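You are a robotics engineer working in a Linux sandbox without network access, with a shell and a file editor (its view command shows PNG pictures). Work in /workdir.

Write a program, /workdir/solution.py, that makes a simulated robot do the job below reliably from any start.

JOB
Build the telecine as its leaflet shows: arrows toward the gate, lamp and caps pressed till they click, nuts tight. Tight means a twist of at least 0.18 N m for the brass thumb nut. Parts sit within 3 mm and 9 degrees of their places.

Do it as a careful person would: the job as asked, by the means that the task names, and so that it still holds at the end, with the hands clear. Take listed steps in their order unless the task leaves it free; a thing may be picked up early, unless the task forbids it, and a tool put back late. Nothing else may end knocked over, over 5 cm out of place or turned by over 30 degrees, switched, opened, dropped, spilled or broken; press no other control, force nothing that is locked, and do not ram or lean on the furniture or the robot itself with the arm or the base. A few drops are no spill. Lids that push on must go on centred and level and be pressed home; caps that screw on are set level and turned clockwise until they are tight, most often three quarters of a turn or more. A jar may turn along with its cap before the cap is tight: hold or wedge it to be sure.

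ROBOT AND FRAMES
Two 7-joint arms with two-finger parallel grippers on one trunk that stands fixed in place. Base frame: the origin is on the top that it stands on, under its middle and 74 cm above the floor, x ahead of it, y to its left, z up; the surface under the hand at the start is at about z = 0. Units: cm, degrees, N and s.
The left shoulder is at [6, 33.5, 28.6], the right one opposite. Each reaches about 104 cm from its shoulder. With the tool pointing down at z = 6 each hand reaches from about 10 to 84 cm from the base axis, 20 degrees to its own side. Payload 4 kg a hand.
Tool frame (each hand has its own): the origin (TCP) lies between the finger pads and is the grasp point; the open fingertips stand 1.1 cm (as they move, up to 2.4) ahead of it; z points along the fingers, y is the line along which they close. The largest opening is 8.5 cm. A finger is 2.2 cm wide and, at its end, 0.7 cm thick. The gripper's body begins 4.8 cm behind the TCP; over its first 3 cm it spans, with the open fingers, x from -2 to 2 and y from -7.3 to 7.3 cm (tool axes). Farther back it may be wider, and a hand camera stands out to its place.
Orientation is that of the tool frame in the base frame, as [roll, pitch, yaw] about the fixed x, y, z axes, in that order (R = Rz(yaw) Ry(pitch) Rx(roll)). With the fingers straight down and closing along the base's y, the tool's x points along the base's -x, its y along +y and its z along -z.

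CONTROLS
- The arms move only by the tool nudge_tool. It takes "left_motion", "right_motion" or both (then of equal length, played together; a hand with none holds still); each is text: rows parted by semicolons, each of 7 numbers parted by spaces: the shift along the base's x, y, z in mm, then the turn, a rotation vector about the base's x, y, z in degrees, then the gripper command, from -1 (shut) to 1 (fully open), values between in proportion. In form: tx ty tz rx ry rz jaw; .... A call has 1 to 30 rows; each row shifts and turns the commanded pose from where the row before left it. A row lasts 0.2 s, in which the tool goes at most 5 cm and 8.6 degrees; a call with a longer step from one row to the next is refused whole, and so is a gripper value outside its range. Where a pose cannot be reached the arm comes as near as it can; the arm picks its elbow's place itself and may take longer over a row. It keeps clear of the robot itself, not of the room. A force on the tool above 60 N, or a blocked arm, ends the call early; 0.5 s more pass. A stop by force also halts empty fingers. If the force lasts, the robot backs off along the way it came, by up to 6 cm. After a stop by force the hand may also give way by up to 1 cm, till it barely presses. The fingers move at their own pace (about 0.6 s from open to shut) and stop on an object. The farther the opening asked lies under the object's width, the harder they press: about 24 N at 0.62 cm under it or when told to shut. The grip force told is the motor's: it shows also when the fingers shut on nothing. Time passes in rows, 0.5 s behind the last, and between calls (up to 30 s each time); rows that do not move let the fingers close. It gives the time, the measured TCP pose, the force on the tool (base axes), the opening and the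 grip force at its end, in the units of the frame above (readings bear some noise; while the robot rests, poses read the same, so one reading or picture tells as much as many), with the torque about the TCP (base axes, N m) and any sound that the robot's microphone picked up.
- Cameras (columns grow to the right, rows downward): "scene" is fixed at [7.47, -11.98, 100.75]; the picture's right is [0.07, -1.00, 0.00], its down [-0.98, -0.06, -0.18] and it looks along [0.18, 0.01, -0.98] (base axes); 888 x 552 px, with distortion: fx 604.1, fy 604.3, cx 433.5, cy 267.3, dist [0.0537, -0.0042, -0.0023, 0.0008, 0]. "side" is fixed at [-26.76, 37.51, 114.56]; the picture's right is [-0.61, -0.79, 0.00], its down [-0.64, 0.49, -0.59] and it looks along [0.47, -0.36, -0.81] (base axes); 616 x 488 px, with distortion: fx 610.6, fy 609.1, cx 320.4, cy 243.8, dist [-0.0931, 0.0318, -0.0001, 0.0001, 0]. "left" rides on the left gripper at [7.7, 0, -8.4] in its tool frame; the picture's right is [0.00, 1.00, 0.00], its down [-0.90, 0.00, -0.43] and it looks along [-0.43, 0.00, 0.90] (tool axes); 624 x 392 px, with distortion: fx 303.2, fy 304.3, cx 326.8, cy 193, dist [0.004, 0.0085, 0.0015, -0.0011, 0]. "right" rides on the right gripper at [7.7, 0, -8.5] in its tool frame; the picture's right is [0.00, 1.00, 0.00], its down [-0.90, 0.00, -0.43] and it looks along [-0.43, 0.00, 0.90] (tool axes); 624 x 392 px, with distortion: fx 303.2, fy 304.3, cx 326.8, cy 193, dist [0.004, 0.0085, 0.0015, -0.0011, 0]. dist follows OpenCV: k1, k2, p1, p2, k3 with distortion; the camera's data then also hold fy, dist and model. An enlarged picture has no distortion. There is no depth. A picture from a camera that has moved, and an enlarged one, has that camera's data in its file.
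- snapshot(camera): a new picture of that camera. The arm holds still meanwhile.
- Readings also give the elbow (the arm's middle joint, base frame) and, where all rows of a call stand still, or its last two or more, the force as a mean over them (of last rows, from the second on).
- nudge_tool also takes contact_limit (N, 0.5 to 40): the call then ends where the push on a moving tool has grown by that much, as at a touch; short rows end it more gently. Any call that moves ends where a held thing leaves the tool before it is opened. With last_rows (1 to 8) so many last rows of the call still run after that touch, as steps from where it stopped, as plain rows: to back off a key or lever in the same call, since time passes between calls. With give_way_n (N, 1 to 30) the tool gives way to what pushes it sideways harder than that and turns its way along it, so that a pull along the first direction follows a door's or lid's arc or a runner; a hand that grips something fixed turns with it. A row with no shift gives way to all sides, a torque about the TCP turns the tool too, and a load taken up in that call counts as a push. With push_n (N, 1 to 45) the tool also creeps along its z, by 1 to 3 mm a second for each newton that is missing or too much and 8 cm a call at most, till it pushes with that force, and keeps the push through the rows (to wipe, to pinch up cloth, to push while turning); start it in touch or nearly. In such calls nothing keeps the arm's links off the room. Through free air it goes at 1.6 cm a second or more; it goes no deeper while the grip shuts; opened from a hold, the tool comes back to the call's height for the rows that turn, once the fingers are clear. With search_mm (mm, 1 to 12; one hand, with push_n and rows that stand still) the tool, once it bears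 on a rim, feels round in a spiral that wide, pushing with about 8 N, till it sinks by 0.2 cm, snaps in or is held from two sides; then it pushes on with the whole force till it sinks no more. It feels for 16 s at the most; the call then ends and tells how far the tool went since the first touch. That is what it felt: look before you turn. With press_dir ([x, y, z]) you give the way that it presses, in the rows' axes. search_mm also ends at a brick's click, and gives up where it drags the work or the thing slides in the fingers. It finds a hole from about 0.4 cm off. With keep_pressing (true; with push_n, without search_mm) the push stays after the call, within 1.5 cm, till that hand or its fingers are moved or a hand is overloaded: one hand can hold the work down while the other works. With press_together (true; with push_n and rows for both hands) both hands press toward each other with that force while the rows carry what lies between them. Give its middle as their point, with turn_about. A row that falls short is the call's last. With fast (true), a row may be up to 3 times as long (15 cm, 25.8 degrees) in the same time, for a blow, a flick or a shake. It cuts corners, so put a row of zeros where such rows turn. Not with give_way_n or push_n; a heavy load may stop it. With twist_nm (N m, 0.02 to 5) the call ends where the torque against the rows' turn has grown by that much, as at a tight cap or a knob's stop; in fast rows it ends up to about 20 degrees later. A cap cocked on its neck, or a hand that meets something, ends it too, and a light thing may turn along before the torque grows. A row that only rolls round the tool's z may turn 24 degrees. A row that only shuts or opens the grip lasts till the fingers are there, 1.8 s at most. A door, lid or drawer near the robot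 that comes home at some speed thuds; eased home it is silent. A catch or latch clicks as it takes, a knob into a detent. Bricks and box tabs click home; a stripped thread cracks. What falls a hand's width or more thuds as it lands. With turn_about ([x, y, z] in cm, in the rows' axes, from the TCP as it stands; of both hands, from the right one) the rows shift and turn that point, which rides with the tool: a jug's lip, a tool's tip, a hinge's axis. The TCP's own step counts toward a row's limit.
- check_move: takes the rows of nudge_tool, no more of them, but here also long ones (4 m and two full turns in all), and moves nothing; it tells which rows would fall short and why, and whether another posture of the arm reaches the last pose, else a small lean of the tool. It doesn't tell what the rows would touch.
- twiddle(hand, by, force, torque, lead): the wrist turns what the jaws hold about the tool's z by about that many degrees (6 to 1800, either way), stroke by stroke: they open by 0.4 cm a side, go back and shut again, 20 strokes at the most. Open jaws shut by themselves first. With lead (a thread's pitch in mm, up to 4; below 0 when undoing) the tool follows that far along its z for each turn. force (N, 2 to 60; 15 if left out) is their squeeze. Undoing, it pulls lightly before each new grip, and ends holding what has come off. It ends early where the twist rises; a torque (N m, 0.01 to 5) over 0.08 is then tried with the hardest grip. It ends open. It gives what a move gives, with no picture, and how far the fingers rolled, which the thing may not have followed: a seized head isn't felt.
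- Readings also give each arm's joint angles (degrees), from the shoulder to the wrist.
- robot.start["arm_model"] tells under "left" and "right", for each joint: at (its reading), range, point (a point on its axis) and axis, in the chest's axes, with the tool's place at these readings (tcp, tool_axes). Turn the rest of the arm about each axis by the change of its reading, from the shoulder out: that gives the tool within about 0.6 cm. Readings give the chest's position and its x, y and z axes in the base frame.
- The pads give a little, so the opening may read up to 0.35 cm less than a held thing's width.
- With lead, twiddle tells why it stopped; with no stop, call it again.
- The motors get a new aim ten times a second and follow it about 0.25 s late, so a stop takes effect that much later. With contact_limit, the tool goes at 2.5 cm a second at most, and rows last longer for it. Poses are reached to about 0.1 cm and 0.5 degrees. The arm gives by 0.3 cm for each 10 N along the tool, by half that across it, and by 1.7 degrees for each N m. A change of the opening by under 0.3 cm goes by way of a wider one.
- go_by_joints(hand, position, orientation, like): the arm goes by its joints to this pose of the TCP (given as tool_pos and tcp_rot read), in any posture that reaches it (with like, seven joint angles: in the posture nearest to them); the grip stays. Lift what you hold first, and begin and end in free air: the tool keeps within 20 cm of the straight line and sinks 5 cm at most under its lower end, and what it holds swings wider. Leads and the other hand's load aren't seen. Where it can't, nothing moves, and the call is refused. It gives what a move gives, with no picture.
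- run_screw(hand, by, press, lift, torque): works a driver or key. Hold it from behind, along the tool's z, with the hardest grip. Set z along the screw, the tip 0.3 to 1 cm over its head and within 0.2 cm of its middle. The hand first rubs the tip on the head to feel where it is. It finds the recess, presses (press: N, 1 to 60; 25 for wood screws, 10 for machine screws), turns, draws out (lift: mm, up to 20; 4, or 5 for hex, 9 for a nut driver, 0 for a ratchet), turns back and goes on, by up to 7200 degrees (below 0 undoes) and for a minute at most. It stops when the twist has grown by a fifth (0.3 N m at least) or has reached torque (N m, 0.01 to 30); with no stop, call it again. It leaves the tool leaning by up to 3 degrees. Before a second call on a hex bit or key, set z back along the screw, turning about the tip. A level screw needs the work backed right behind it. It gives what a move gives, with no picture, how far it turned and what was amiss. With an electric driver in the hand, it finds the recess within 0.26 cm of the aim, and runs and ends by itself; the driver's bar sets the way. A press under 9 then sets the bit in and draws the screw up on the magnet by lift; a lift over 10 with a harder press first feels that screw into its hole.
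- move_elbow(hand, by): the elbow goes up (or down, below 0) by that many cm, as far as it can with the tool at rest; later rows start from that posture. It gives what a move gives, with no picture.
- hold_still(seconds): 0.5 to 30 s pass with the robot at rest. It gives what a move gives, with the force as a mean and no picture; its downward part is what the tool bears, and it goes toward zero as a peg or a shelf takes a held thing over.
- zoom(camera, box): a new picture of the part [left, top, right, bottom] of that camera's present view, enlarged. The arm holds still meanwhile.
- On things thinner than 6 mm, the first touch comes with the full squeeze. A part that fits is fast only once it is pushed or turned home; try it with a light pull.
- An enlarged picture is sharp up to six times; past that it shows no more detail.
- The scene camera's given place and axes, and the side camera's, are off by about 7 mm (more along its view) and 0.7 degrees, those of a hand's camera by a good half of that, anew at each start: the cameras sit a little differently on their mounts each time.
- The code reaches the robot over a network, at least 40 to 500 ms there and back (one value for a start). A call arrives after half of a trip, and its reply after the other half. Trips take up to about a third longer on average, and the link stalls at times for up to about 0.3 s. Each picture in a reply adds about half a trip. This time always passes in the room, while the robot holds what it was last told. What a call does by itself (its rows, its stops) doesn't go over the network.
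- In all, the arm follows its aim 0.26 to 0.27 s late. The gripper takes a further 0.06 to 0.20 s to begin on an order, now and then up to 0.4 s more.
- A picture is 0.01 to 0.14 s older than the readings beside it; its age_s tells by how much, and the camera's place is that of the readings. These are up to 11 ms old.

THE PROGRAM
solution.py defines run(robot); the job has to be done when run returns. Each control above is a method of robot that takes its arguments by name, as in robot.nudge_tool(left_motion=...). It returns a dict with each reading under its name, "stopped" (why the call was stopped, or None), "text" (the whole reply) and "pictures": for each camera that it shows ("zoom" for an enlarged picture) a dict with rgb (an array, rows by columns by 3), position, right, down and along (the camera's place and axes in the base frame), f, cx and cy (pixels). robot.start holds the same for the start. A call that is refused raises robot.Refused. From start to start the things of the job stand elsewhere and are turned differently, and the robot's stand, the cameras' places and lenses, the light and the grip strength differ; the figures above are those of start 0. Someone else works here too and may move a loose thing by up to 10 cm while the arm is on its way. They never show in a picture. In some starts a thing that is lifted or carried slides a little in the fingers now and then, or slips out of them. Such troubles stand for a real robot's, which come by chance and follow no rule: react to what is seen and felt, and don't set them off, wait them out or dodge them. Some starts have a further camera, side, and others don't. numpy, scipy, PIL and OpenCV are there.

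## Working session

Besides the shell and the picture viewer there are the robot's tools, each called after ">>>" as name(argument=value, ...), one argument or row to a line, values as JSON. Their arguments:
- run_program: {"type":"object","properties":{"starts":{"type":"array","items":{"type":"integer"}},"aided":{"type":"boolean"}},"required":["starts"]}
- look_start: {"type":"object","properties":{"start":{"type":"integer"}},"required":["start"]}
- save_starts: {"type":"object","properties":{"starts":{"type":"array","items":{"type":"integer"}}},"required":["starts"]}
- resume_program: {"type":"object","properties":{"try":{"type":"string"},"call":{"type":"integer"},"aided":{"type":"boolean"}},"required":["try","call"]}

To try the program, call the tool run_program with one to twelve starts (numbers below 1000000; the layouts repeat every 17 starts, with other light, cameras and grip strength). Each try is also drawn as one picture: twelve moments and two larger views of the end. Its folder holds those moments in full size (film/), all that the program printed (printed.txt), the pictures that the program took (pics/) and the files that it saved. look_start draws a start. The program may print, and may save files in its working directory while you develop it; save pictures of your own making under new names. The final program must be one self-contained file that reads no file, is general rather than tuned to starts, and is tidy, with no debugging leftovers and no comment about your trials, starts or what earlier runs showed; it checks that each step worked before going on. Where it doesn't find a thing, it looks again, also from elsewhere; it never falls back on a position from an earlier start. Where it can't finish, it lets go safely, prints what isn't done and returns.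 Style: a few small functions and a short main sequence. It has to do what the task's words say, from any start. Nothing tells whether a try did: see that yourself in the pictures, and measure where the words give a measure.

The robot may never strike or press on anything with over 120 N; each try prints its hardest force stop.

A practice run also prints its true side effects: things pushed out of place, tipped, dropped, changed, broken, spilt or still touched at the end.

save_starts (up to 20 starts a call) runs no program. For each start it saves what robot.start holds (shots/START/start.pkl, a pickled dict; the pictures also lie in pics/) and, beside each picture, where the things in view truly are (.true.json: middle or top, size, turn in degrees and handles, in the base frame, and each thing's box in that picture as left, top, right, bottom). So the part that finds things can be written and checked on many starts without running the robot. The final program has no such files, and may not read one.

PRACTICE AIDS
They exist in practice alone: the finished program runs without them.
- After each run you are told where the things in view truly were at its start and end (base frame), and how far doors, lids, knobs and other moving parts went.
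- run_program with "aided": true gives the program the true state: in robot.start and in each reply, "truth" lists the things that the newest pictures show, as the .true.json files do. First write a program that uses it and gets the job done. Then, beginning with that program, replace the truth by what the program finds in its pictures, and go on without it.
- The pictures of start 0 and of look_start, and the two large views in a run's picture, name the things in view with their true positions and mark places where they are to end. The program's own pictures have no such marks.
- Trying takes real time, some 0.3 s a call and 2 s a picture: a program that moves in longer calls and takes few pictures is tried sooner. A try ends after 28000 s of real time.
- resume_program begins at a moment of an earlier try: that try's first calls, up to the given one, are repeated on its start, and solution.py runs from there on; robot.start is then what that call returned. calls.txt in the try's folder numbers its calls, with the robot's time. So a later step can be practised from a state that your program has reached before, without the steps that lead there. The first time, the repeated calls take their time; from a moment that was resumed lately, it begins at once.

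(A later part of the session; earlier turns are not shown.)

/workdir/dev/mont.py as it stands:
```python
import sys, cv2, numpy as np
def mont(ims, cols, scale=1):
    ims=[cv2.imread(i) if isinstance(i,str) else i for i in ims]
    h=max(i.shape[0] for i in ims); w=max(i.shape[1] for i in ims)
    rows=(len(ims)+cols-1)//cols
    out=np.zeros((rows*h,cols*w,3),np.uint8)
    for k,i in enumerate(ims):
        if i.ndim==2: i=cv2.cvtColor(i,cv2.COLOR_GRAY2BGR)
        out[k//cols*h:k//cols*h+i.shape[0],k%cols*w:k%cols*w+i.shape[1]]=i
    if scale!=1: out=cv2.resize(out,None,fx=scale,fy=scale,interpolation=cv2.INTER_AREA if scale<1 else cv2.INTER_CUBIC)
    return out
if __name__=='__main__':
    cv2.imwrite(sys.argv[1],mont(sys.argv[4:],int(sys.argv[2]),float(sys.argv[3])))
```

View /workdir/view/a.png

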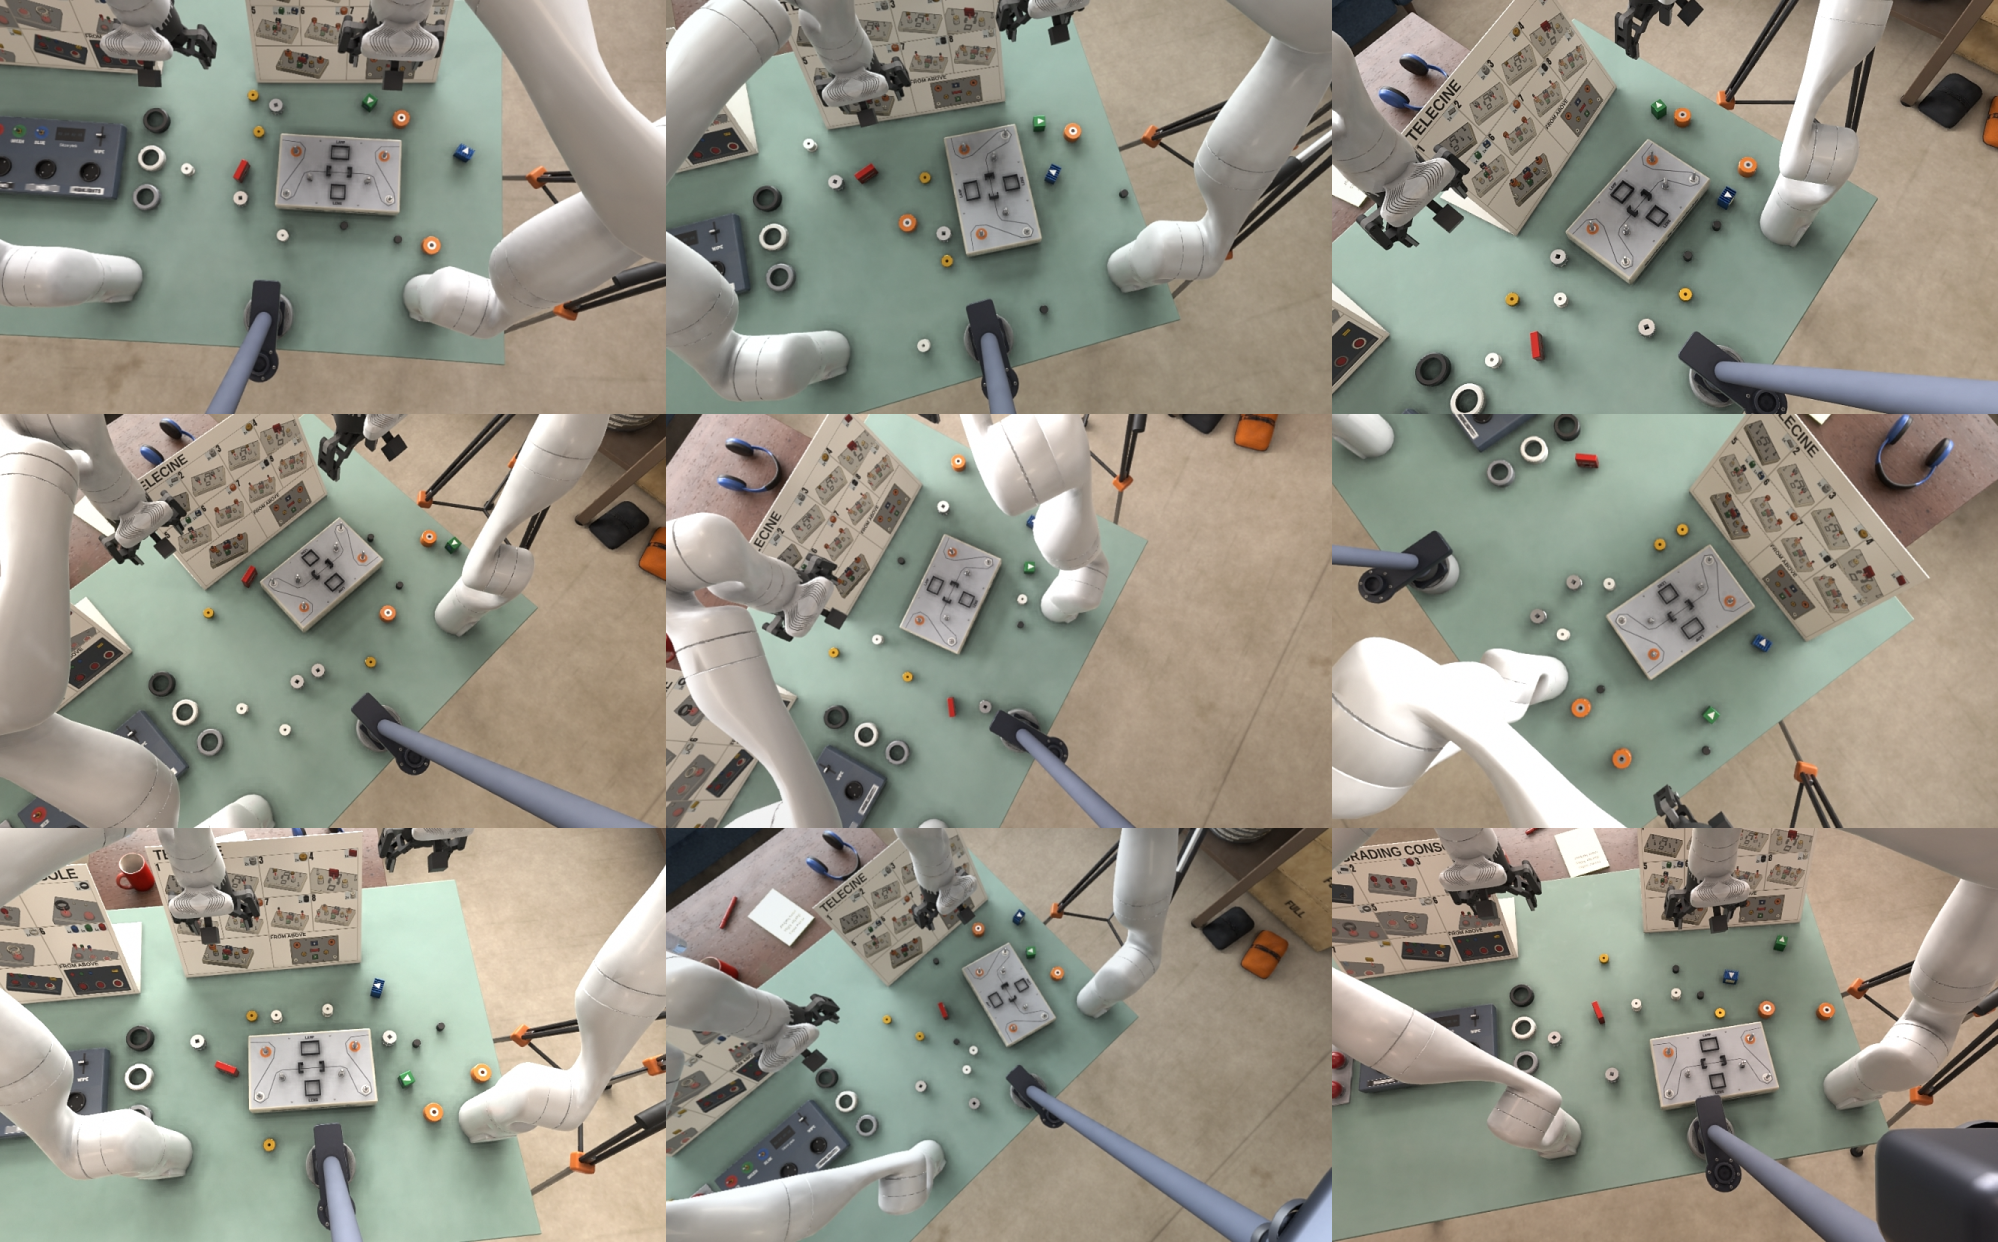

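View /workdir/view/b.png

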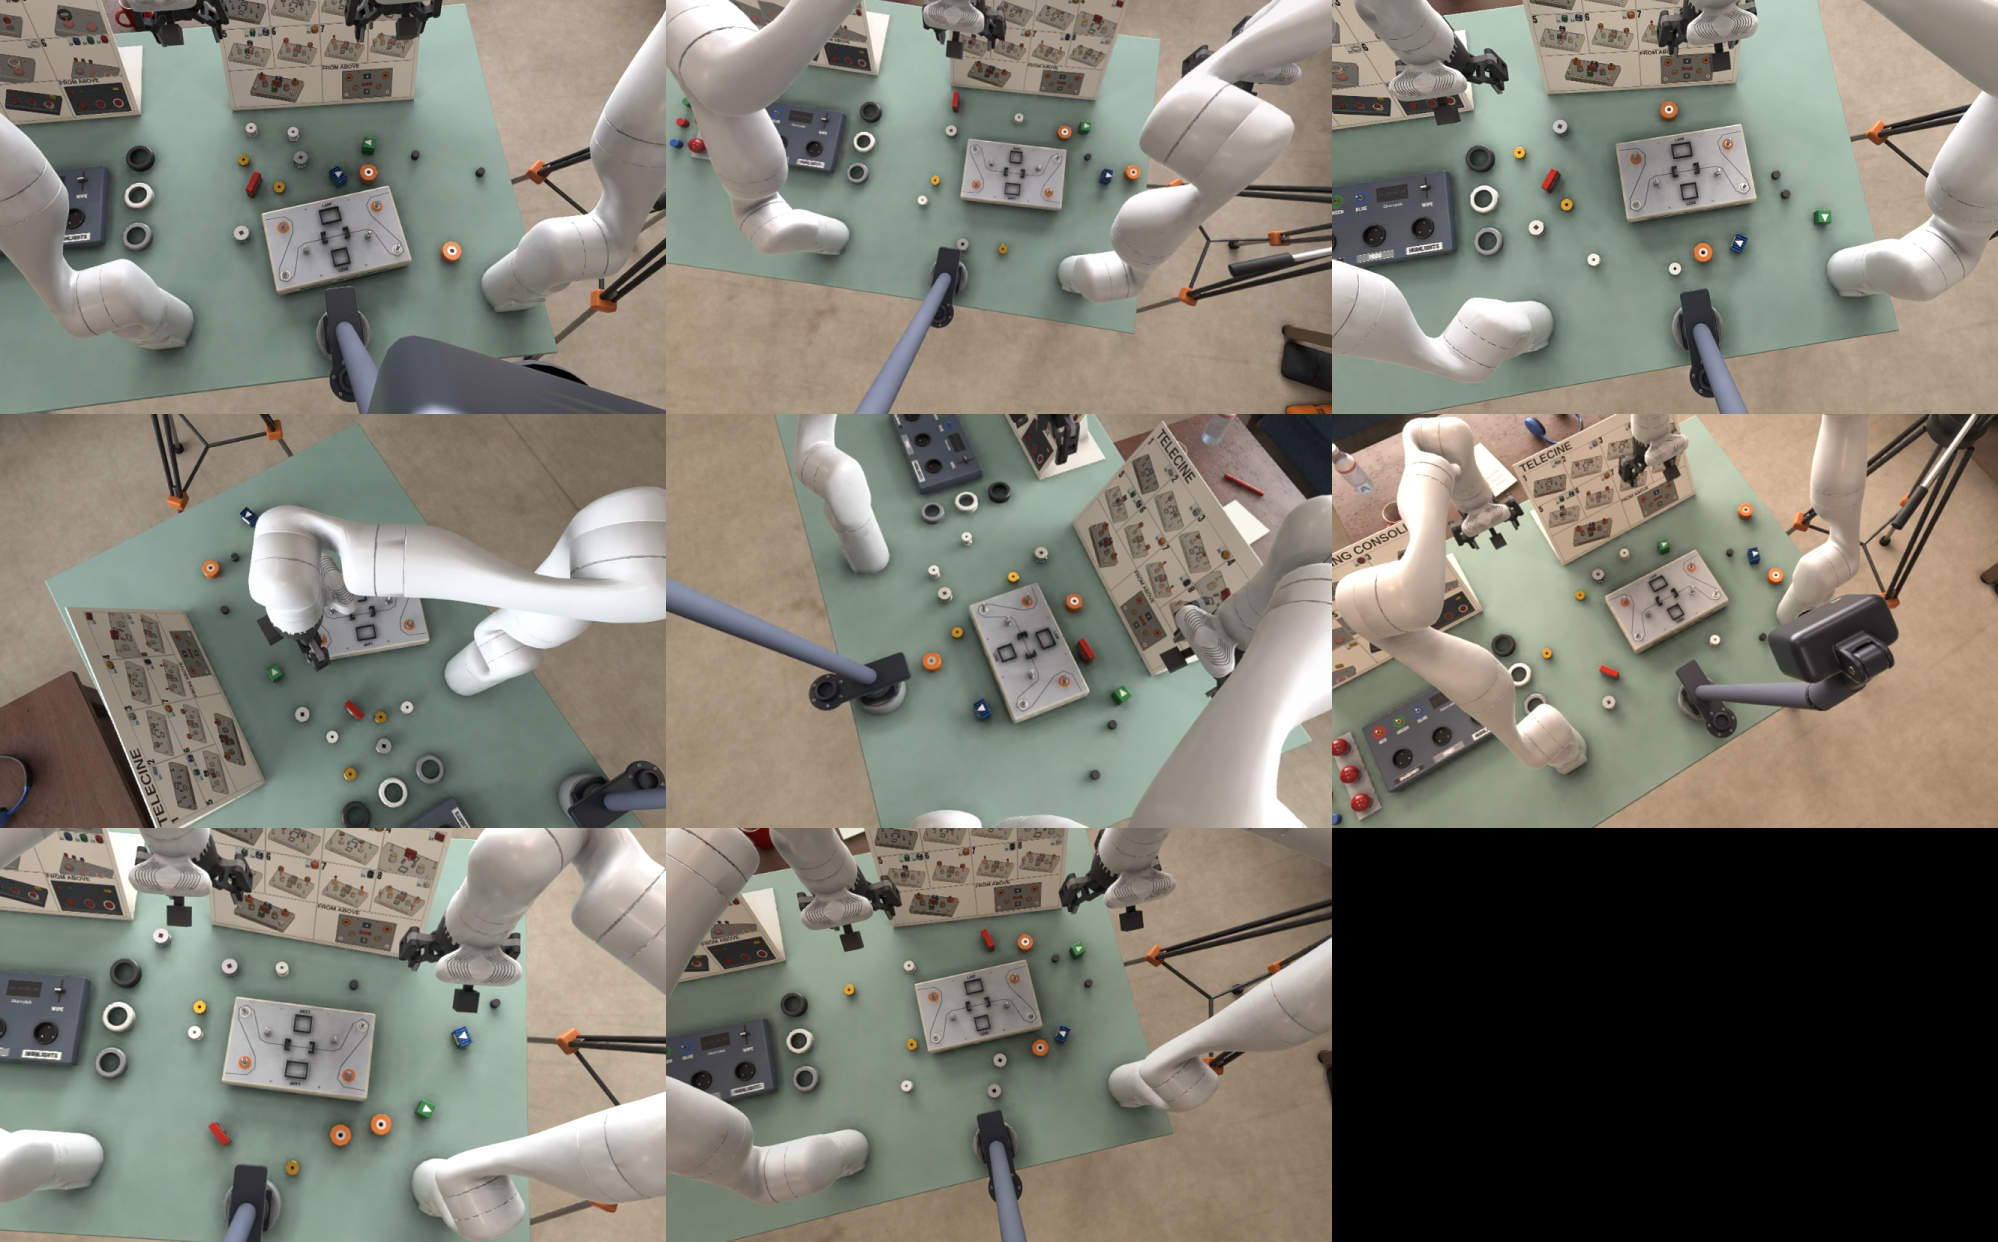

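```bash
cd /workdir; python3 - <<'E'
import json,glob,pickle
for s in range(5,17):
    T={}
    for f in glob.glob(f'shots/{s}/pics/*.true.json'):
        for t in json.load(open(f))['things']:
            T[(t['name'],tuple(t.get('centre',t.get('top',[]))))]=t
    d=pickle.load(open(f'shots/{s}/start.pkl','rb'))
    print('==',s,len(T),d['left_tool_pos'],d['left_tcp_rot'],d['right_tool_pos'],d['right_tcp_rot'],d['pictures']['scene']['position'])
    print('; '.join((f"{t['name'].split()[-1][:4]}{t['name'][0]} {t['centre'][:2]} {t['yaw']:.0f}" + (f" tilt{t['tilt']}" if t['tilt'] else '')) if 'yaw' in t else str(t) for k,t in sorted(T.items())))
print([t for t in T.values() if 'leaf' in t['name']])
E
cat > solution.py <<'E'
import numpy as np, pickle
from scipy.spatial.transform import Rotation as Rot
def run(robot):
    r=robot.start
    print(r.get('truth'))
    r=robot.nudge_tool(left_motion=';'.join(['-20 30 0 0 0 0 1']*6), right_motion=';'.join(['-10 -45 0 0 0 0 1']*6))
    print(r['text']); print(r['pictures'].keys())
    r=robot.snapshot(camera='scene')
    r=robot.snapshot(camera='side')
    r=robot.zoom(camera='side',box=[150,60,360,260])
    print(r['text']); print({k:(v if k!='rgb' else v.shape) for k,v in r['pictures']['zoom'].items()})
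    r=robot.zoom(camera='scene',box=[355,170,545,295])
    print(r['text']); print({k:(v if k!='rgb' else v.shape) for k,v in r['pictures']['zoom'].items()})
    r=robot.zoom(camera='scene',box=[320,0,470,115])
    r=robot.zoom(camera='scene',box=[450,0,600,115])
    r=robot.zoom(camera='scene',box=[0,0,888,552])
    print(r['text']); print({k:(v if k!='rgb' else v.shape) for k,v in r['pictures']['zoom'].items()})
    r=robot.zoom(camera='right',box=[0,0,624,392])
    print(r['text']); print({k:(v if k!='rgb' else v.shape) for k,v in r['pictures']['zoom'].items()})
    r=robot.zoom(camera='right',box=[400,0,600,200])
    print(r['text']); print({k:(v if k!='rgb' else v.shape) for k,v in r['pictures']['zoom'].items()})
E
```

```text
== 5 16 [45.97, -0.82, 36.43] [180.0, 0.0, -180.0] [16.85, -66.25, 33.09] [-180.0, 0.0, 180.0] [ 26.23 -45.71 105.58]
capb [14.0, -41.9] 68; capb [24.3, -65.3] 160; ringb [42.0, 9.5] 90; blocb [47.2, -54.4] 110; nutb [42.7, -24.2] 10; nutb [48.7, -24.5] -36; blocg [29.5, -59.9] -79; rollo [8.5, -42.6] -168; rollo [9.3, -56.0] 142; gater [40.9, 0.1] -41; spros [12.4, -21.4] -83; spros [22.8, -20.0] -157; baset [37.3, -38.8] 178; {'name': 'tripod pan bar', 'centre': [23.1, -101.2, 37.6], 'handles': [[12.2, -78.3, 32.8]], 'moves': 'turns', 'axis': [-0.98, -0.17, 0.0], 'pivot': [25.0, -105.0, 36.5], 'now': 0.0, 'shut_open': [-30.0, 30.0]}; rollw [14.4, -27.8] 25; rollw [28.7, -24.8] 42
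== 6 16 [43.28, 15.55, 25.85] [-180.0, 0.0, 180.0] [50.2, -20.92, 29.65] [180.0, 0.1, 180.0] [-2.97  1.82 98.02]
capb [24.2, -22.3] -4; capb [27.5, -28.4] 122; ringb [32.0, 39.5] 90; blocb [38.2, -15.3] 157; nutb [5.5, 12.3] 158; nutb [34.6, 14.3] 168; blocg [16.0, -18.4] 18; rollo [8.4, -23.0] 56; rollo [15.7, -35.0] 32; gater [22.4, 20.2] -117; spros [25.9, -16.3] 124; spros [29.5, 26.5] -81; baset [20.2, 1.9] -92; leaft [55.7, 8.3] -90; rollw [33.8, 8.6] -108; rollw [34.0, -3.2] -174
== 7 16 [38.45, 25.32, 36.35] [180.0, 0.1, -179.9] [44.35, -12.15, 27.7] [180.0, 0.0, 180.0] [  7.92   8.4  104.34]
capb [24.6, 5.4] -81; capb [47.4, -6.7] -74; ringb [42.0, 39.5] 90; blocb [40.3, -34.9] -79; nutb [33.1, 12.2] 120; nutb [43.5, 16.0] 9; blocg [29.5, -29.7] -37; rollo [19.3, -31.0] 105; rollo [45.9, -23.0] 30; gater [33.9, 2.2] 160; spros [7.9, 13.5] 4; spros [21.8, 21.4] 114; baset [24.4, -15.3] -13; leaft [61.1, -11.5] -89; rollw [16.4, 8.7] 117; rollw [19.2, 3.5] -131
== 8 16 [43.52, 32.55, 33.48] [179.9, 0.1, 180.0] [37.46, -3.31, 29.82] [180.0, 0.0, 180.0] [-8.51 13.09 99.5 ]
capb [34.7, -4.9] -122; capb [43.0, -0.1] -135; ringb [42.0, 39.5] 90; blocb [38.0, -13.3] -109; nutb [29.0, -8.7] -174; nutb [49.0, 17.8] 130; blocg [45.4, -28.2] -116; rollo [25.0, -34.1] -86; rollo [27.9, -20.0] 78; gater [33.7, 21.0] -166; spros [17.7, 19.7] 164; spros [28.9, 32.1] -52; baset [15.9, -3.8] -90; rollw [34.5, 11.4] 136; rollw [35.7, 1.2] -119; ringw [33.0, 39.5] 90
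== 9 16 [49.92, 21.45, 28.25] [-180.0, 0.0, 180.0] [44.41, -11.93, 31.82] [180.0, 0.0, 180.0] [-8.96  3.68 96.56]
capb [30.9, -33.4] -141; capb [36.4, -20.3] -166; ringb [42.0, 39.5] 90; blocb [32.7, -2.8] 28; nutb [31.9, 9.9] -75; nutb [39.1, 17.2] -75; blocg [39.4, -10.4] -16; rollo [13.9, -23.5] -170; rollo [32.8, -9.4] -5; gater [32.6, 15.1] -28; spros [22.1, 18.2] -156; spros [37.8, 4.7] 155; baset [18.8, -0.6] -83; leaft [61.1, -1.9] -92; rollw [44.2, 5.8] 97; rollw [46.2, 15.0] 104
== 10 16 [45.98, 0.7, 36.45] [-179.9, 0.1, 180.0] [45.64, -47.15, 33.8] [180.0, 0.0, 180.0] [  4.27 -10.41 103.96]
capb [38.3, -32.8] -57; blocb [33.3, -38.2] -7; nutb [9.5, -13.1] 19; nutb [25.2, 8.1] 167; blocg [46.3, -30.7] -179; rollo [35.4, -45.1] -140; rollo [44.1, -25.4] 160; gater [48.3, 6.1] 2; spros [9.1, -2.3] 6; spros [39.7, 6.0] 111; baset [29.8, -13.0] 92; leaft [64.1, -11.9] -87; {'name': 'tripod pan bar', 'centre': [23.1, -81.2, 37.6], 'handles': [[12.2, -58.3, 32.8]], 'moves': 'turns', 'axis': [-0.98, -0.17, 0.0], 'pivot': [25.0, -85.0, 36.5], 'now': 0.0, 'shut_open': [-30.0, 30.0]}; {'name': 'tripod pan base', 'centre': [25.0, -85.0, 32.0], 'moves': 'turns', 'axis': [0.0, 0.0, 1.0], 'pivot': [25.0, -85.0, 29.0], 'now': 0.0, 'shut_open': [-90.0, 90.0]}; rollw [19.1, 10.4] 97; rollw [46.4, -12.2] -5
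== 11 16 [44.4, 31.39, 28.12] [-180.0, 0.0, -180.0] [45.49, -6.8, 29.43] [-180.0, 0.0, 180.0] [  7.11   6.61 101.58]
capb [23.9, -23.3] -61; capb [28.3, -22.2] 16; ringb [42.0, 39.5] 90; blocb [15.1, -11.4] 145; nutb [29.1, 22.6] 84; nutb [41.9, 31.1] -46; blocg [17.7, -29.5] 79; rollo [14.5, -3.8] 102; rollo [46.0, -2.0] 118; gater [34.5, 25.0] 144; spros [25.1, 29.2] -53; spros [45.9, 21.6] -118; baset [31.5, -3.0] -90; leaft [62.0, 2.1] -96; rollw [12.2, 2.4] -158; rollw [16.7, 18.5] 179
== 12 16 [54.28, -2.72, 27.99] [180.0, 0.0, 180.0] [35.57, -51.62, 34.36] [180.0, 0.0, -180.0] [ 41.83 -32.87 115.04]
capb [36.9, -82.8] -113; capb [44.8, -72.7] -139; ringb [42.0, -20.5] 90; blocb [29.2, -89.8] 109; nutb [27.2, -34.6] 9; nutb [38.8, -28.0] 121; leafg [62.9, 1.0] -90; blocg [42.1, -54.1] -176; rollo [21.8, -86.2] -138; rollo [43.0, -82.7] -12; gater [31.4, -38.6] 105; spros [29.8, -29.3] -33; spros [41.3, -43.5] -118; baset [19.2, -55.5] -21; rollw [21.3, -33.5] 11; rollw [38.2, -36.3] 88
== 13 16 [47.43, 26.56, 27.58] [-180.0, 0.0, -179.9] [49.44, -22.55, 28.22] [-180.0, 0.0, -180.0] [ 13.   -32.41  94.84]
capb [34.3, -31.0] 103; capb [41.8, -23.7] -31; ringb [42.0, 39.5] 90; blocb [18.3, -11.7] -83; nutb [19.1, 6.5] -175; nutb [35.9, 15.1] -129; blocg [46.0, -19.1] 12; rollo [11.8, 1.8] -159; rollo [46.1, 3.8] -2; gater [43.3, -7.8] 96; spros [19.5, 16.2] -178; spros [44.3, 18.2] -178; baset [31.5, -3.0] -90; rollw [19.1, 22.9] 91; rollw [29.3, 28.9] -12; ringw [33.0, 39.5] 90
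== 14 16 [49.36, 22.68, 27.95] [-180.0, 0.0, 180.0] [44.01, -13.33, 29.92] [180.0, 0.0, 180.0] [-17.89  21.94 133.78]
capb [5.2, -22.4] 58; capb [29.1, -28.3] -40; ringb [37.0, 34.5] 90; blocb [24.7, -32.9] -19; nutb [29.3, 26.2] -124; nutb [38.8, 11.7] 17; blocg [39.4, -13.9] 171; rollo [17.0, -34.4] 173; rollo [37.1, -38.5] 120; gater [16.8, 15.3] 36; spros [10.5, 19.0] -3; spros [41.1, 5.0] 157; baset [25.5, -6.4] -92; leaft [58.7, -9.3] -90; rollw [10.5, -11.4] 154; rollw [42.9, -3.9] 93
== 15 16 [45.29, 7.91, 31.9] [-180.0, 0.0, -180.0] [37.02, -27.27, 32.14] [180.0, 0.0, 180.0] [  9.64 -11.18 104.03]
capb [41.2, -43.5] 107; capb [43.0, -15.6] -86; ringb [42.0, 29.5] 90; blocb [33.7, -36.9] -156; nutb [7.1, -6.4] -166; nutb [36.1, 14.2] 50; blocg [19.4, -30.2] 158; rollo [13.5, -14.8] 111; rollo [16.0, -22.1] 166; gater [12.2, 7.2] -136; spros [44.5, 9.1] 120; spros [49.8, 23.2] -7; baset [29.1, -6.1] 87; leaft [61.0, -7.9] -96; rollw [30.8, 14.3] -67; rollw [45.0, -1.2] 17
== 16 16 [44.01, 13.29, 33.35] [-180.0, 0.0, -179.9] [37.78, -26.2, 34.02] [-180.0, 0.0, 180.0] [  9.1   -1.19 102.62]
capb [31.5, -30.1] -80; capb [39.3, -23.9] 154; ringb [42.0, 39.5] 90; blocb [20.7, -20.7] 142; nutb [26.3, 14.2] 69; nutb [42.6, 26.2] 34; blocg [39.7, -29.3] -165; rollo [18.8, -14.9] -178; rollo [44.5, -17.5] 46; gater [47.0, -8.8] 15; spros [11.5, -2.2] -77; spros [18.0, -5.1] -124; baset [31.5, -3.0] -90; leaft [63.4, -8.8] -96; rollw [17.1, 17.1] -11; rollw [44.9, 11.0] 48
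[{'name': 'telecine leaflet', 'centre': [63.4, -8.8, 13.3], 'size': [42.0, 19.3, 26.5], 'yaw': -96.0, 'tilt': 0, 'foot_top_z': [0.0, 26.5], 'box': [-6, 171, 330, 401]}]
```

>>> run_program(
  starts=[0],
  aided=true,
)

```text
start 0: the program ran to its end; ended at 7 s after 10 calls; force stops 0; side effects: none; picture: runs/002_start0/film.png
truly, at the start (base frame, cm): telecine base middle [31.5, -13.0, 4.1], turned -90.0 degrees; white guide roller middle [30.8, 21.0, 1.2], turned -135.0 degrees; orange cleaning roller middle [45.6, -26.5, 1.2], turned -94.0 degrees; steel sprocket middle [46.9, 2.3, 1.2], turned -160.0 degrees; white guide roller middle [17.2, -1.4, 1.2], turned 52.0 degrees; orange cleaning roller middle [17.0, -33.9, 1.2], turned 113.0 degrees; steel sprocket middle [24.9, 8.4, 1.2], turned -80.0 degrees; red film gate middle [31.0, 8.7, 2.0], turned 158.0 degrees; green lens block middle [49.0, -19.1, 1.6], turned 53.0 degrees; black roller cap middle [20.3, -14.8, 0.8], turned 121.0 degrees; brass thumb nut middle [40.7, 5.9, 0.7], turned -91.0 degrees; black roller cap middle [18.0, -26.8, 0.8], turned 2.0 degrees; brass thumb nut middle [49.4, 8.0, 0.7], turned -132.0 degrees; blue lamp block middle [38.2, -40.8, 1.6], turned 63.0 degrees; black trackball ring middle [42.0, 29.5, 0.9], turned 90.0 degrees; white trackball ring middle [33.0, 29.5, 0.9], turned 90.0 degrees
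truly, at the end (base frame, cm): telecine base middle [31.5, -13.0, 4.1], turned -90.0 degrees; white guide roller middle [30.8, 21.0, 1.2], turned -135.0 degrees; orange cleaning roller middle [45.6, -26.5, 1.2], turned -94.0 degrees; steel sprocket middle [46.9, 2.3, 1.2], turned -160.0 degrees; white guide roller middle [17.2, -1.4, 1.2], turned 52.0 degrees; orange cleaning roller middle [17.0, -33.9, 1.2], turned 113.0 degrees; steel sprocket middle [24.9, 8.4, 1.2], turned -80.0 degrees; red film gate middle [31.0, 8.7, 2.0], turned 158.0 degrees; green lens block middle [49.0, -19.1, 1.6], turned 53.0 degrees; black roller cap middle [20.3, -14.8, 0.8], turned 121.0 degrees; brass thumb nut middle [40.7, 5.9, 0.7], turned -91.0 degrees; black roller cap middle [18.0, -26.8, 0.8], turned 2.0 degrees; brass thumb nut middle [49.4, 8.0, 0.7], turned -132.0 degrees; blue lamp block middle [38.2, -40.8, 1.6], turned 63.0 degrees; white trackball ring middle [33.0, 29.5, 0.9], turned 90.0 degrees; grey trackball ring middle [24.0, 29.5, 0.9], turned 90.0 degrees
0, 1.8]}, {'name': 'white trackball ring', 'centre': [33.0, 29.5, 0.9], 'size': [5.7, 5.7, 1.8], 'yaw': 90.0, 'tilt': 0, 'foot_top_z': [0.0, 1.8]}]
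t: 4.6
left_tool_pos: [31.25, 33.69, 28.71]
left_tcp_rot: [-179.9, 0.0, -180.0]
left_ft_force: [-0.2, -1.1, 0.4]
left_moment: [0.01, -0.02, -0.01]
left_grip_width: 8.51
left_grasp_force: 0.1
left_joint angles: [35.7, -8.2, 32.8, 116.8, 4.6, 70.1, 175.3]
left_elbow: [1.8, 36.6, 70.58]
right_tool_pos: [36.2, -45.86, 35.02]
right_tcp_rot: [179.9, 0.1, -180.0]
right_ft_force: [0.5, -0.1, -0.5]
right_moment: [0.03, 0.04, 0.01]
right_grip_width: 8.54
right_grasp_force: 0.1
right_joint angles: [-89.6, 23.3, -92.6, 94.6, 23.2, 86.7, 175.4]
right_elbow: [5.11, -49.14, 67.56]
left joints allow a turn about the tool's z of: [0.0, -350.0]
right joints allow a turn about the tool's z of: [360.0, -40.0]
chest position: [0.01, 0.01, 28.58]
chest axes: [[1.0, 0.0, 0.0], [0.0, 1.0, 0.0], [0.0, 0.0, 1.0]]
dict_keys([])
2.40 times; it has an f, cx and cy of its own
{'position': array([-26.76,  37.51, 114.56]), 'right': array([-0.612 , -0.7908,  0.    ]), 'down': array([-0.6374,  0.4933, -0.592 ]), 'along': array([ 0.4682, -0.3623, -0.8059]), 'f': 1463.4, 'cx': 467.4, 'cy': 448.3, 'age_s': 0.053, 'rgb': (488, 616, 3)}
4.41 times; it has an f, cx and cy of its own
{'position': array([  7.47, -11.98, 100.75]), 'right': array([ 0.0651, -0.9979,  0.    ]), 'down': array([-0.9809, -0.064 , -0.1838]), 'along': array([ 0.1835,  0.012 , -0.983 ]), 'f': 2662.2, 'cx': 371.6, 'cy': 427.3, 'age_s': 0.06, 'rgb': (549, 888, 3)}
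1.01 times; it has an f, cx and cy of its own
{'position': array([  7.47, -11.98, 100.75]), 'right': array([ 0.0651, -0.9979,  0.    ]), 'down': array([-0.9809, -0.064 , -0.1838]), 'along': array([ 0.1835,  0.012 , -0.983 ]), 'f': 607.9, 'cx': 434.8, 'cy': 265.3, 'age_s': 0.104, 'rgb': (549, 888, 3)}
1.00 times; it has an f, cx and cy of its own
{'position': array([ 28.53, -45.87,  43.46]), 'right': array([8.e-04, 1.e+00, 1.e-04]), 'down': array([ 9.025e-01, -8.000e-04,  4.309e-01]), 'along': array([ 4.309e-01, -2.000e-04, -9.025e-01]), 'f': 302.5, 'cx': 321.1, 'cy': 191.7, 'age_s': 0.024, 'rgb': (388, 624, 3)}
1.95 times; it has an f, cx and cy of its own
{'position': array([ 28.53, -45.87,  43.46]), 'right': array([8.e-04, 1.e+00, 1.e-04]), 'down': array([ 9.025e-01, -8.000e-04,  4.309e-01]), 'along': array([ 4.309e-01, -2.000e-04, -9.025e-01]), 'f': 591.0, 'cx': -3.7, 'cy': 374.7, 'age_s': 0.05, 'rgb': (388, 624, 3)}
```

```bash
cd /workdir; ls runs/002_start0 runs/002_start0/*; cat runs/002_start0/calls.txt; python3 dev/mont.py view/a.png 2 1 $(ls runs/002_start0/pics/*zoom*.png | head -4)
```

```text
runs/002_start0/calls.txt
runs/002_start0/film.png
runs/002_start0/printed.txt
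runs/002_start0/solution.py

runs/002_start0:
calls.txt
film
film.png
pics
printed.txt
solution.py

runs/002_start0/film:
00_0s.png
01_0s.png
02_0s.png
03_5s.png
04_5s.png
05_5s.png
06_5s.png
07_5s.png
08_5s.png
09_7s.png
10_7s.png
11_7s.png

runs/002_start0/pics:
000_left.json
000_left.png
000_right.json
000_right.png
000_scene.json
000_scene.png
000_side.json
000_side.png
002_scene.json
002_scene.png
003_side.json
003_side.png
004_zoom.json
004_zoom.png
005_zoom.json
005_zoom.png
006_zoom.json
006_zoom.png
007_zoom.json
007_zoom.png
008_zoom.json
008_zoom.png
009_zoom.json
009_zoom.png
010_zoom.json
010_zoom.png
1 4.6 s nudge_tool
2 4.7 s snapshot
3 5.0 s snapshot
4 5.4 s zoom
5 5.7 s zoom
6 5.9 s zoom
7 6.2 s zoom
8 6.5 s zoom
9 6.7 s zoom
10 7.0 s zoom
```

View /workdir/view/a.png

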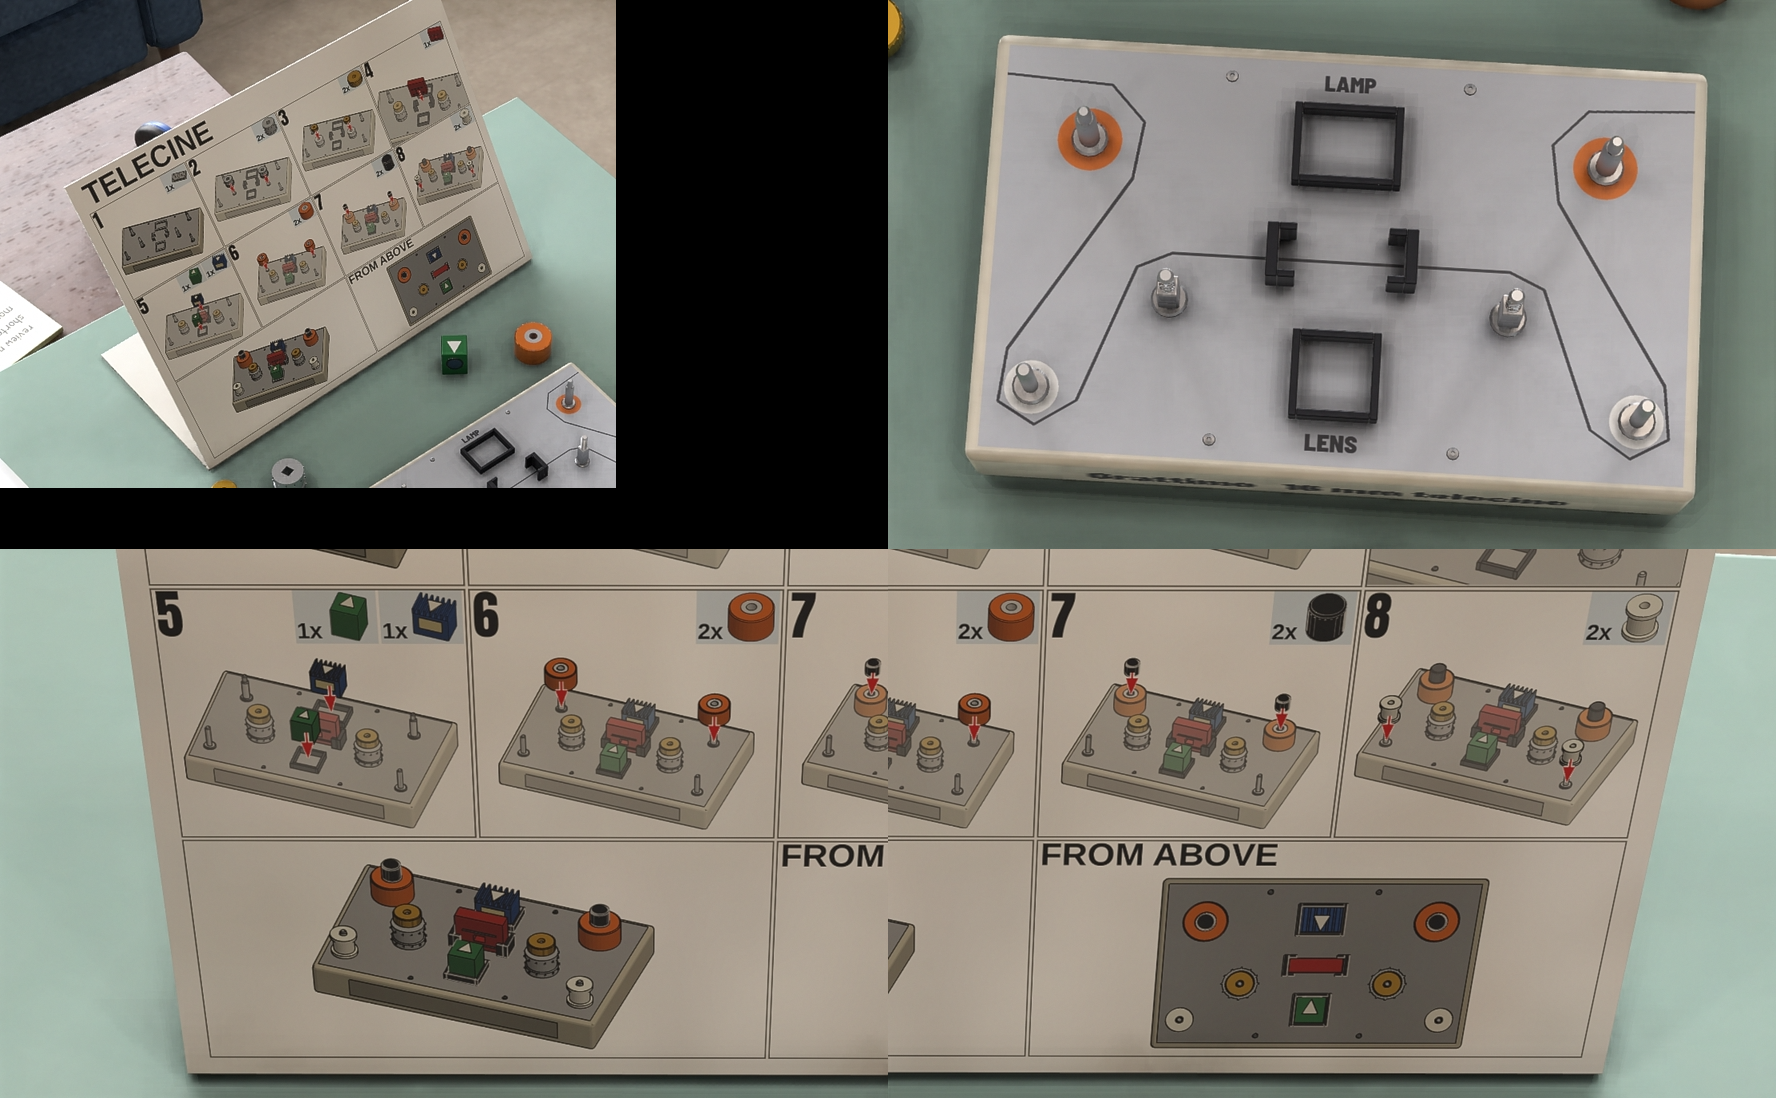

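View /workdir/runs/002_start0/film.png

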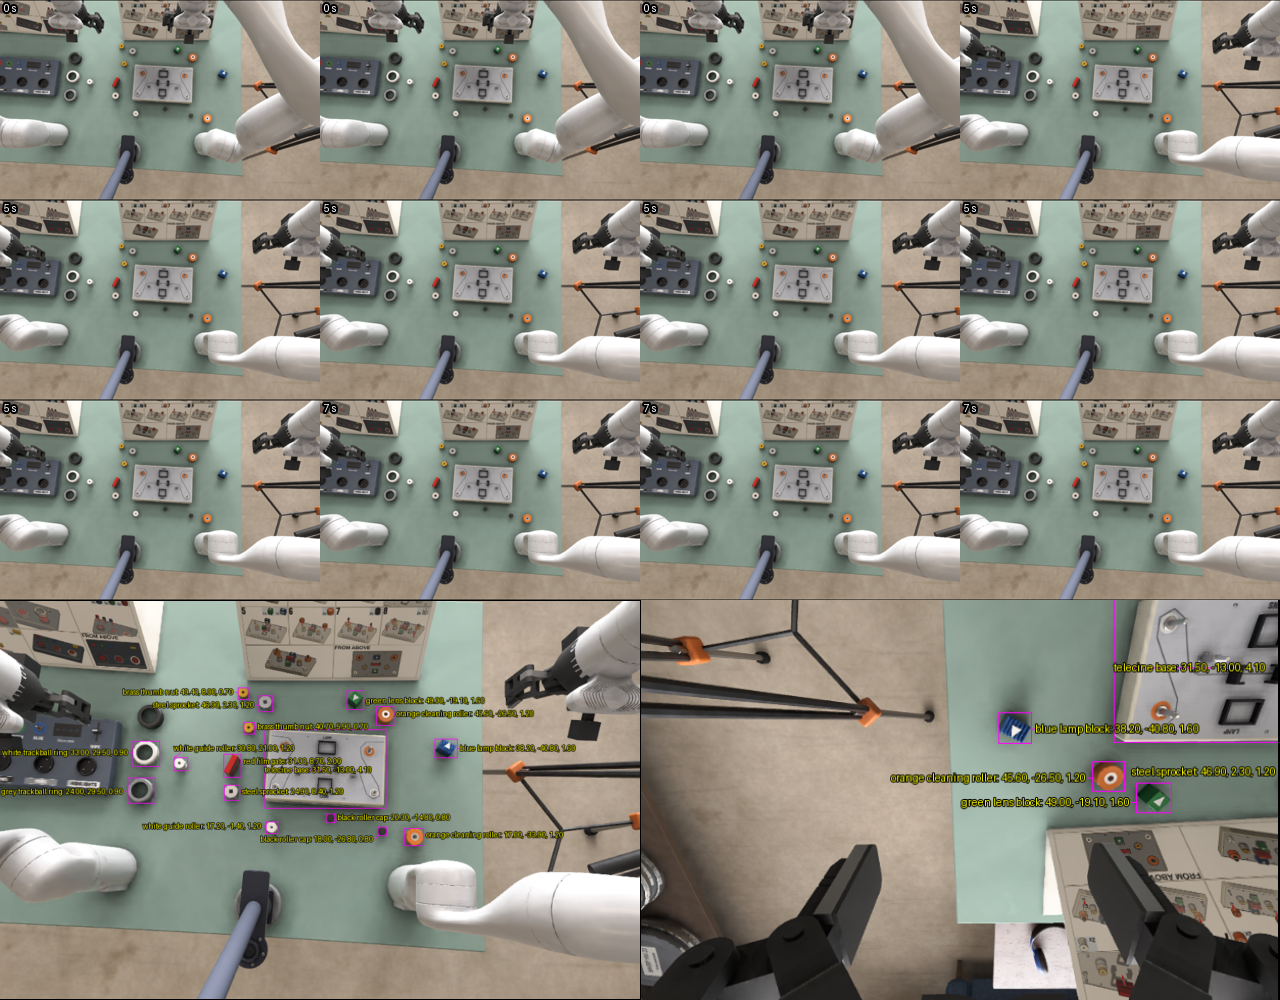

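```bash
cd /workdir; cat > dev/kin.py <<'E'
import numpy as np, pickle, time, os
from scipy.spatial.transform import Rotation as Rot

def rz(a): return Rot.from_euler('z',a,degrees=True).as_matrix()
def ry(a): return Rot.from_euler('y',a,degrees=True).as_matrix()
def rx(a): return Rot.from_euler('x',a,degrees=True).as_matrix()
def tool_R(yaw,tilt=0): return rz(yaw)@rx(180)@ry(tilt)
class Kin:
    def __init__(s,start,hand):
        m=start['arm_model'][hand]; c=np.array(start['chest position'])
        s.at=np.array(m['at']); s.lim=np.array(m['range']); s.pt=np.array(m['point'])+c
        s.ax=np.array(m['axis']); s.ax/=np.linalg.norm(s.ax,axis=1)[:,None]
        s.tcp=np.array(m['tcp'])+c; s.R0=Rot.from_matrix(np.array(m['tool_axes']).T).as_matrix()
        s.sg=1 if hand=='right' else -1
    def fk(s,q):
        R=np.eye(3); t=np.zeros(3); P=[];A=[]
        Rs=Rot.from_rotvec(s.ax*np.radians(np.array(q)-s.at)[:,None]).as_matrix()
        for i in range(7):
            P.append(R@s.pt[i]+t); A.append(R@s.ax[i])
            t=R@(s.pt[i]-Rs[i]@s.pt[i])+t; R=R@Rs[i]
        return R@s.tcp+t,R@s.R0,np.array(P),np.array(A)
    def ik(s,p,R,q=None):
        p=np.array(p,float)
        if q is None:
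            w=p-31*R[:,2]-s.pt[0]
            az=np.degrees(np.arctan2(w[1],w[0]))
            q=np.array([s.sg*az,35,0,100,0,45,0.])
            R1=s.fk(q)[1]
            a=np.degrees(np.arctan2(R[:,0]@R1[:,1],R[:,0]@R1[:,0]))
            q[6]=a*np.sign(s.fk(q)[3][6]@R1[:,2])
        q=np.array(q,float)
        W=np.array([1,1,.15,1,1,1,1])
        for it in range(100):
            p1,R1,P,A=s.fk(q)
            e=np.r_[p-p1,30*Rot.from_matrix(R@R1.T).as_rotvec()]
            if np.linalg.norm(e)<0.01: return q,0
            J=np.r_[np.cross(A,p1-P).T,30*A.T]*W
            d=np.degrees(W*(J.T@np.linalg.solve(J@J.T+0.5*np.eye(6),e)))
            q+=d*min(1,15/np.abs(d).max())
            q[6]=(q[6]+180)%360-180
            q[:6]=np.clip(q[:6],s.lim[:6,0],s.lim[:6,1])
        return q,np.linalg.norm(e)
class Hand:
    def __init__(s,robot,name):
        s.robot=robot; s.name=name; s.r=robot.start; s.jaw=1
        if 'arm_model' in robot.start: s.kin=Kin(robot.start,name)
    @property
    def p(s): return np.array(s.r[s.name+'_tool_pos'])
    @property
    def R(s): return Rot.from_euler('xyz',s.r[s.name+'_tcp_rot'],degrees=True).as_matrix()
    def show(s,tag=''):
        r=s.r;n=s.name
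        extra=[l for l in r['text'].split('\n') if not l.startswith(('left','right','chest','t:'))]
        print(tag,n,'t',r['t'],r[n+'_tool_pos'],r[n+'_tcp_rot'],'F',r[n+'_ft_force'],r[n+'_moment'],'w',r[n+'_grip_width'],r[n+'_grasp_force'],'q',r[n+'_joint angles'],r['stopped'],extra)
    def rows(s,rows,**k):
        s.r=s.robot.nudge_tool(**{s.name+'_motion':';'.join(' '.join(f'{v:.4f}' for v in r) for r in rows)},**k)
        return s.r
    def move(s,p,R=None,step=4.,**k):
        R=s.R if R is None else R
        d=(np.array(p)-s.p); w=Rot.from_matrix(R@s.R.T).as_rotvec(degrees=True)
        n=int(max(np.linalg.norm(d)/step,np.linalg.norm(w)/8))+1
        rows=[np.r_[d*10/n,w/n,s.jaw]]*n
        while rows:
            s.rows(rows[:30],**k); rows=rows[30:]
            if s.r['stopped']: break
        return s.r
    def joints(s,p,R):
        q,e=s.kin.ik(p,R)
        s.r=s.robot.go_by_joints(hand=s.name,position=[float(v) for v in p],orientation=Rot.from_matrix(R).as_euler('xyz',degrees=True).tolist(),like=q.tolist())
        return q,e
    def grip(s,w):
        s.jaw=max(-1,min(1,w/4.25-1)); return s.rows([[0]*6+[s.jaw]])
    def zoom_at(s,X,half):
        pic=s.robot.start['pictures'][s.name] if s.name in s.robot.start['pictures'] else dict(f=303.2,cx=326.8,cy=193)
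        C=s.p+s.R@[7.7,0,-8.45]; Rc=s.R@np.array([[0,1,0],[-.9028,0,-.43],[-.43,0,.9028]]).T
        c=Rc.T@(np.array(X)-C); u=pic['cx']+pic['f']*c[0]/c[2]; v=pic['cy']+pic['f']*c[1]/c[2]; h=pic['f']*half/c[2]
        r=s.robot.zoom(camera=s.name,box=[int(max(0,u-h)),int(max(0,v-h)),int(min(624,u+h)),int(min(392,v+h))])
        return dict(r['pictures']['zoom'],tp=s.p,tR=s.R,truth=r.get('truth'))
    def snap(s):
        r=s.robot.snapshot(camera=s.name)
        return dict(r['pictures'][s.name],tp=s.p,tR=s.R,truth=r.get('truth'))
E
cat dev/kin.py - > solution.py <<'E'
def run(robot):
    print(os.getcwd(), os.listdir('.'), os.path.exists('/workdir/dev/kin.py'))
    L,Rr=Hand(robot,'left'),Hand(robot,'right')
    for h,sg in((L,1),(Rr,-1)):
        t=time.time();print(h.joints([32,sg*36,25],tool_R(0))); h.show('gbj'); print('real',time.time()-t, 'fk',h.kin.fk(h.r[h.name+'_joint angles'])[0])
    r=robot.snapshot(camera='scene'); print(r.keys(), r['text'])
    robot.snapshot(camera='side')
    for b in ([195,10,345,110],[335,10,485,110]):
        robot.zoom(camera='scene',box=b)
    h=L
    for p,yaw in (([35,10,15],0),([35,-15,15],-60),([20,-25,15],-120),([20,10,15],-120),([35,10,15],30),([35,10,15],30),([35,10,15.1],30),([35,10.05,15.1],30),([35.03,10.05,15.1],30)):
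        t=time.time();h.move(p,tool_R(yaw)); h.show(str(p)); print('real',time.time()-t, 'fk',h.kin.fk(h.r[h.name+'_joint angles'])[0])
    h.rows([[0]*6+[1]]);h.show('zero')
    h.rows([[0]*6+[1]]);h.show('zero')
    r=robot.check_move(left_motion='-200 150 -100 0 0 0 1'); print(r)
    r=robot.check_move(left_motion='0 0 -10 0 0 0 1'); print(r)
    for w in (8.5,5,3,1.5,0):
        h.grip(w); h.show(str(w)); h.snap()
E
```

```text
(no output)
```

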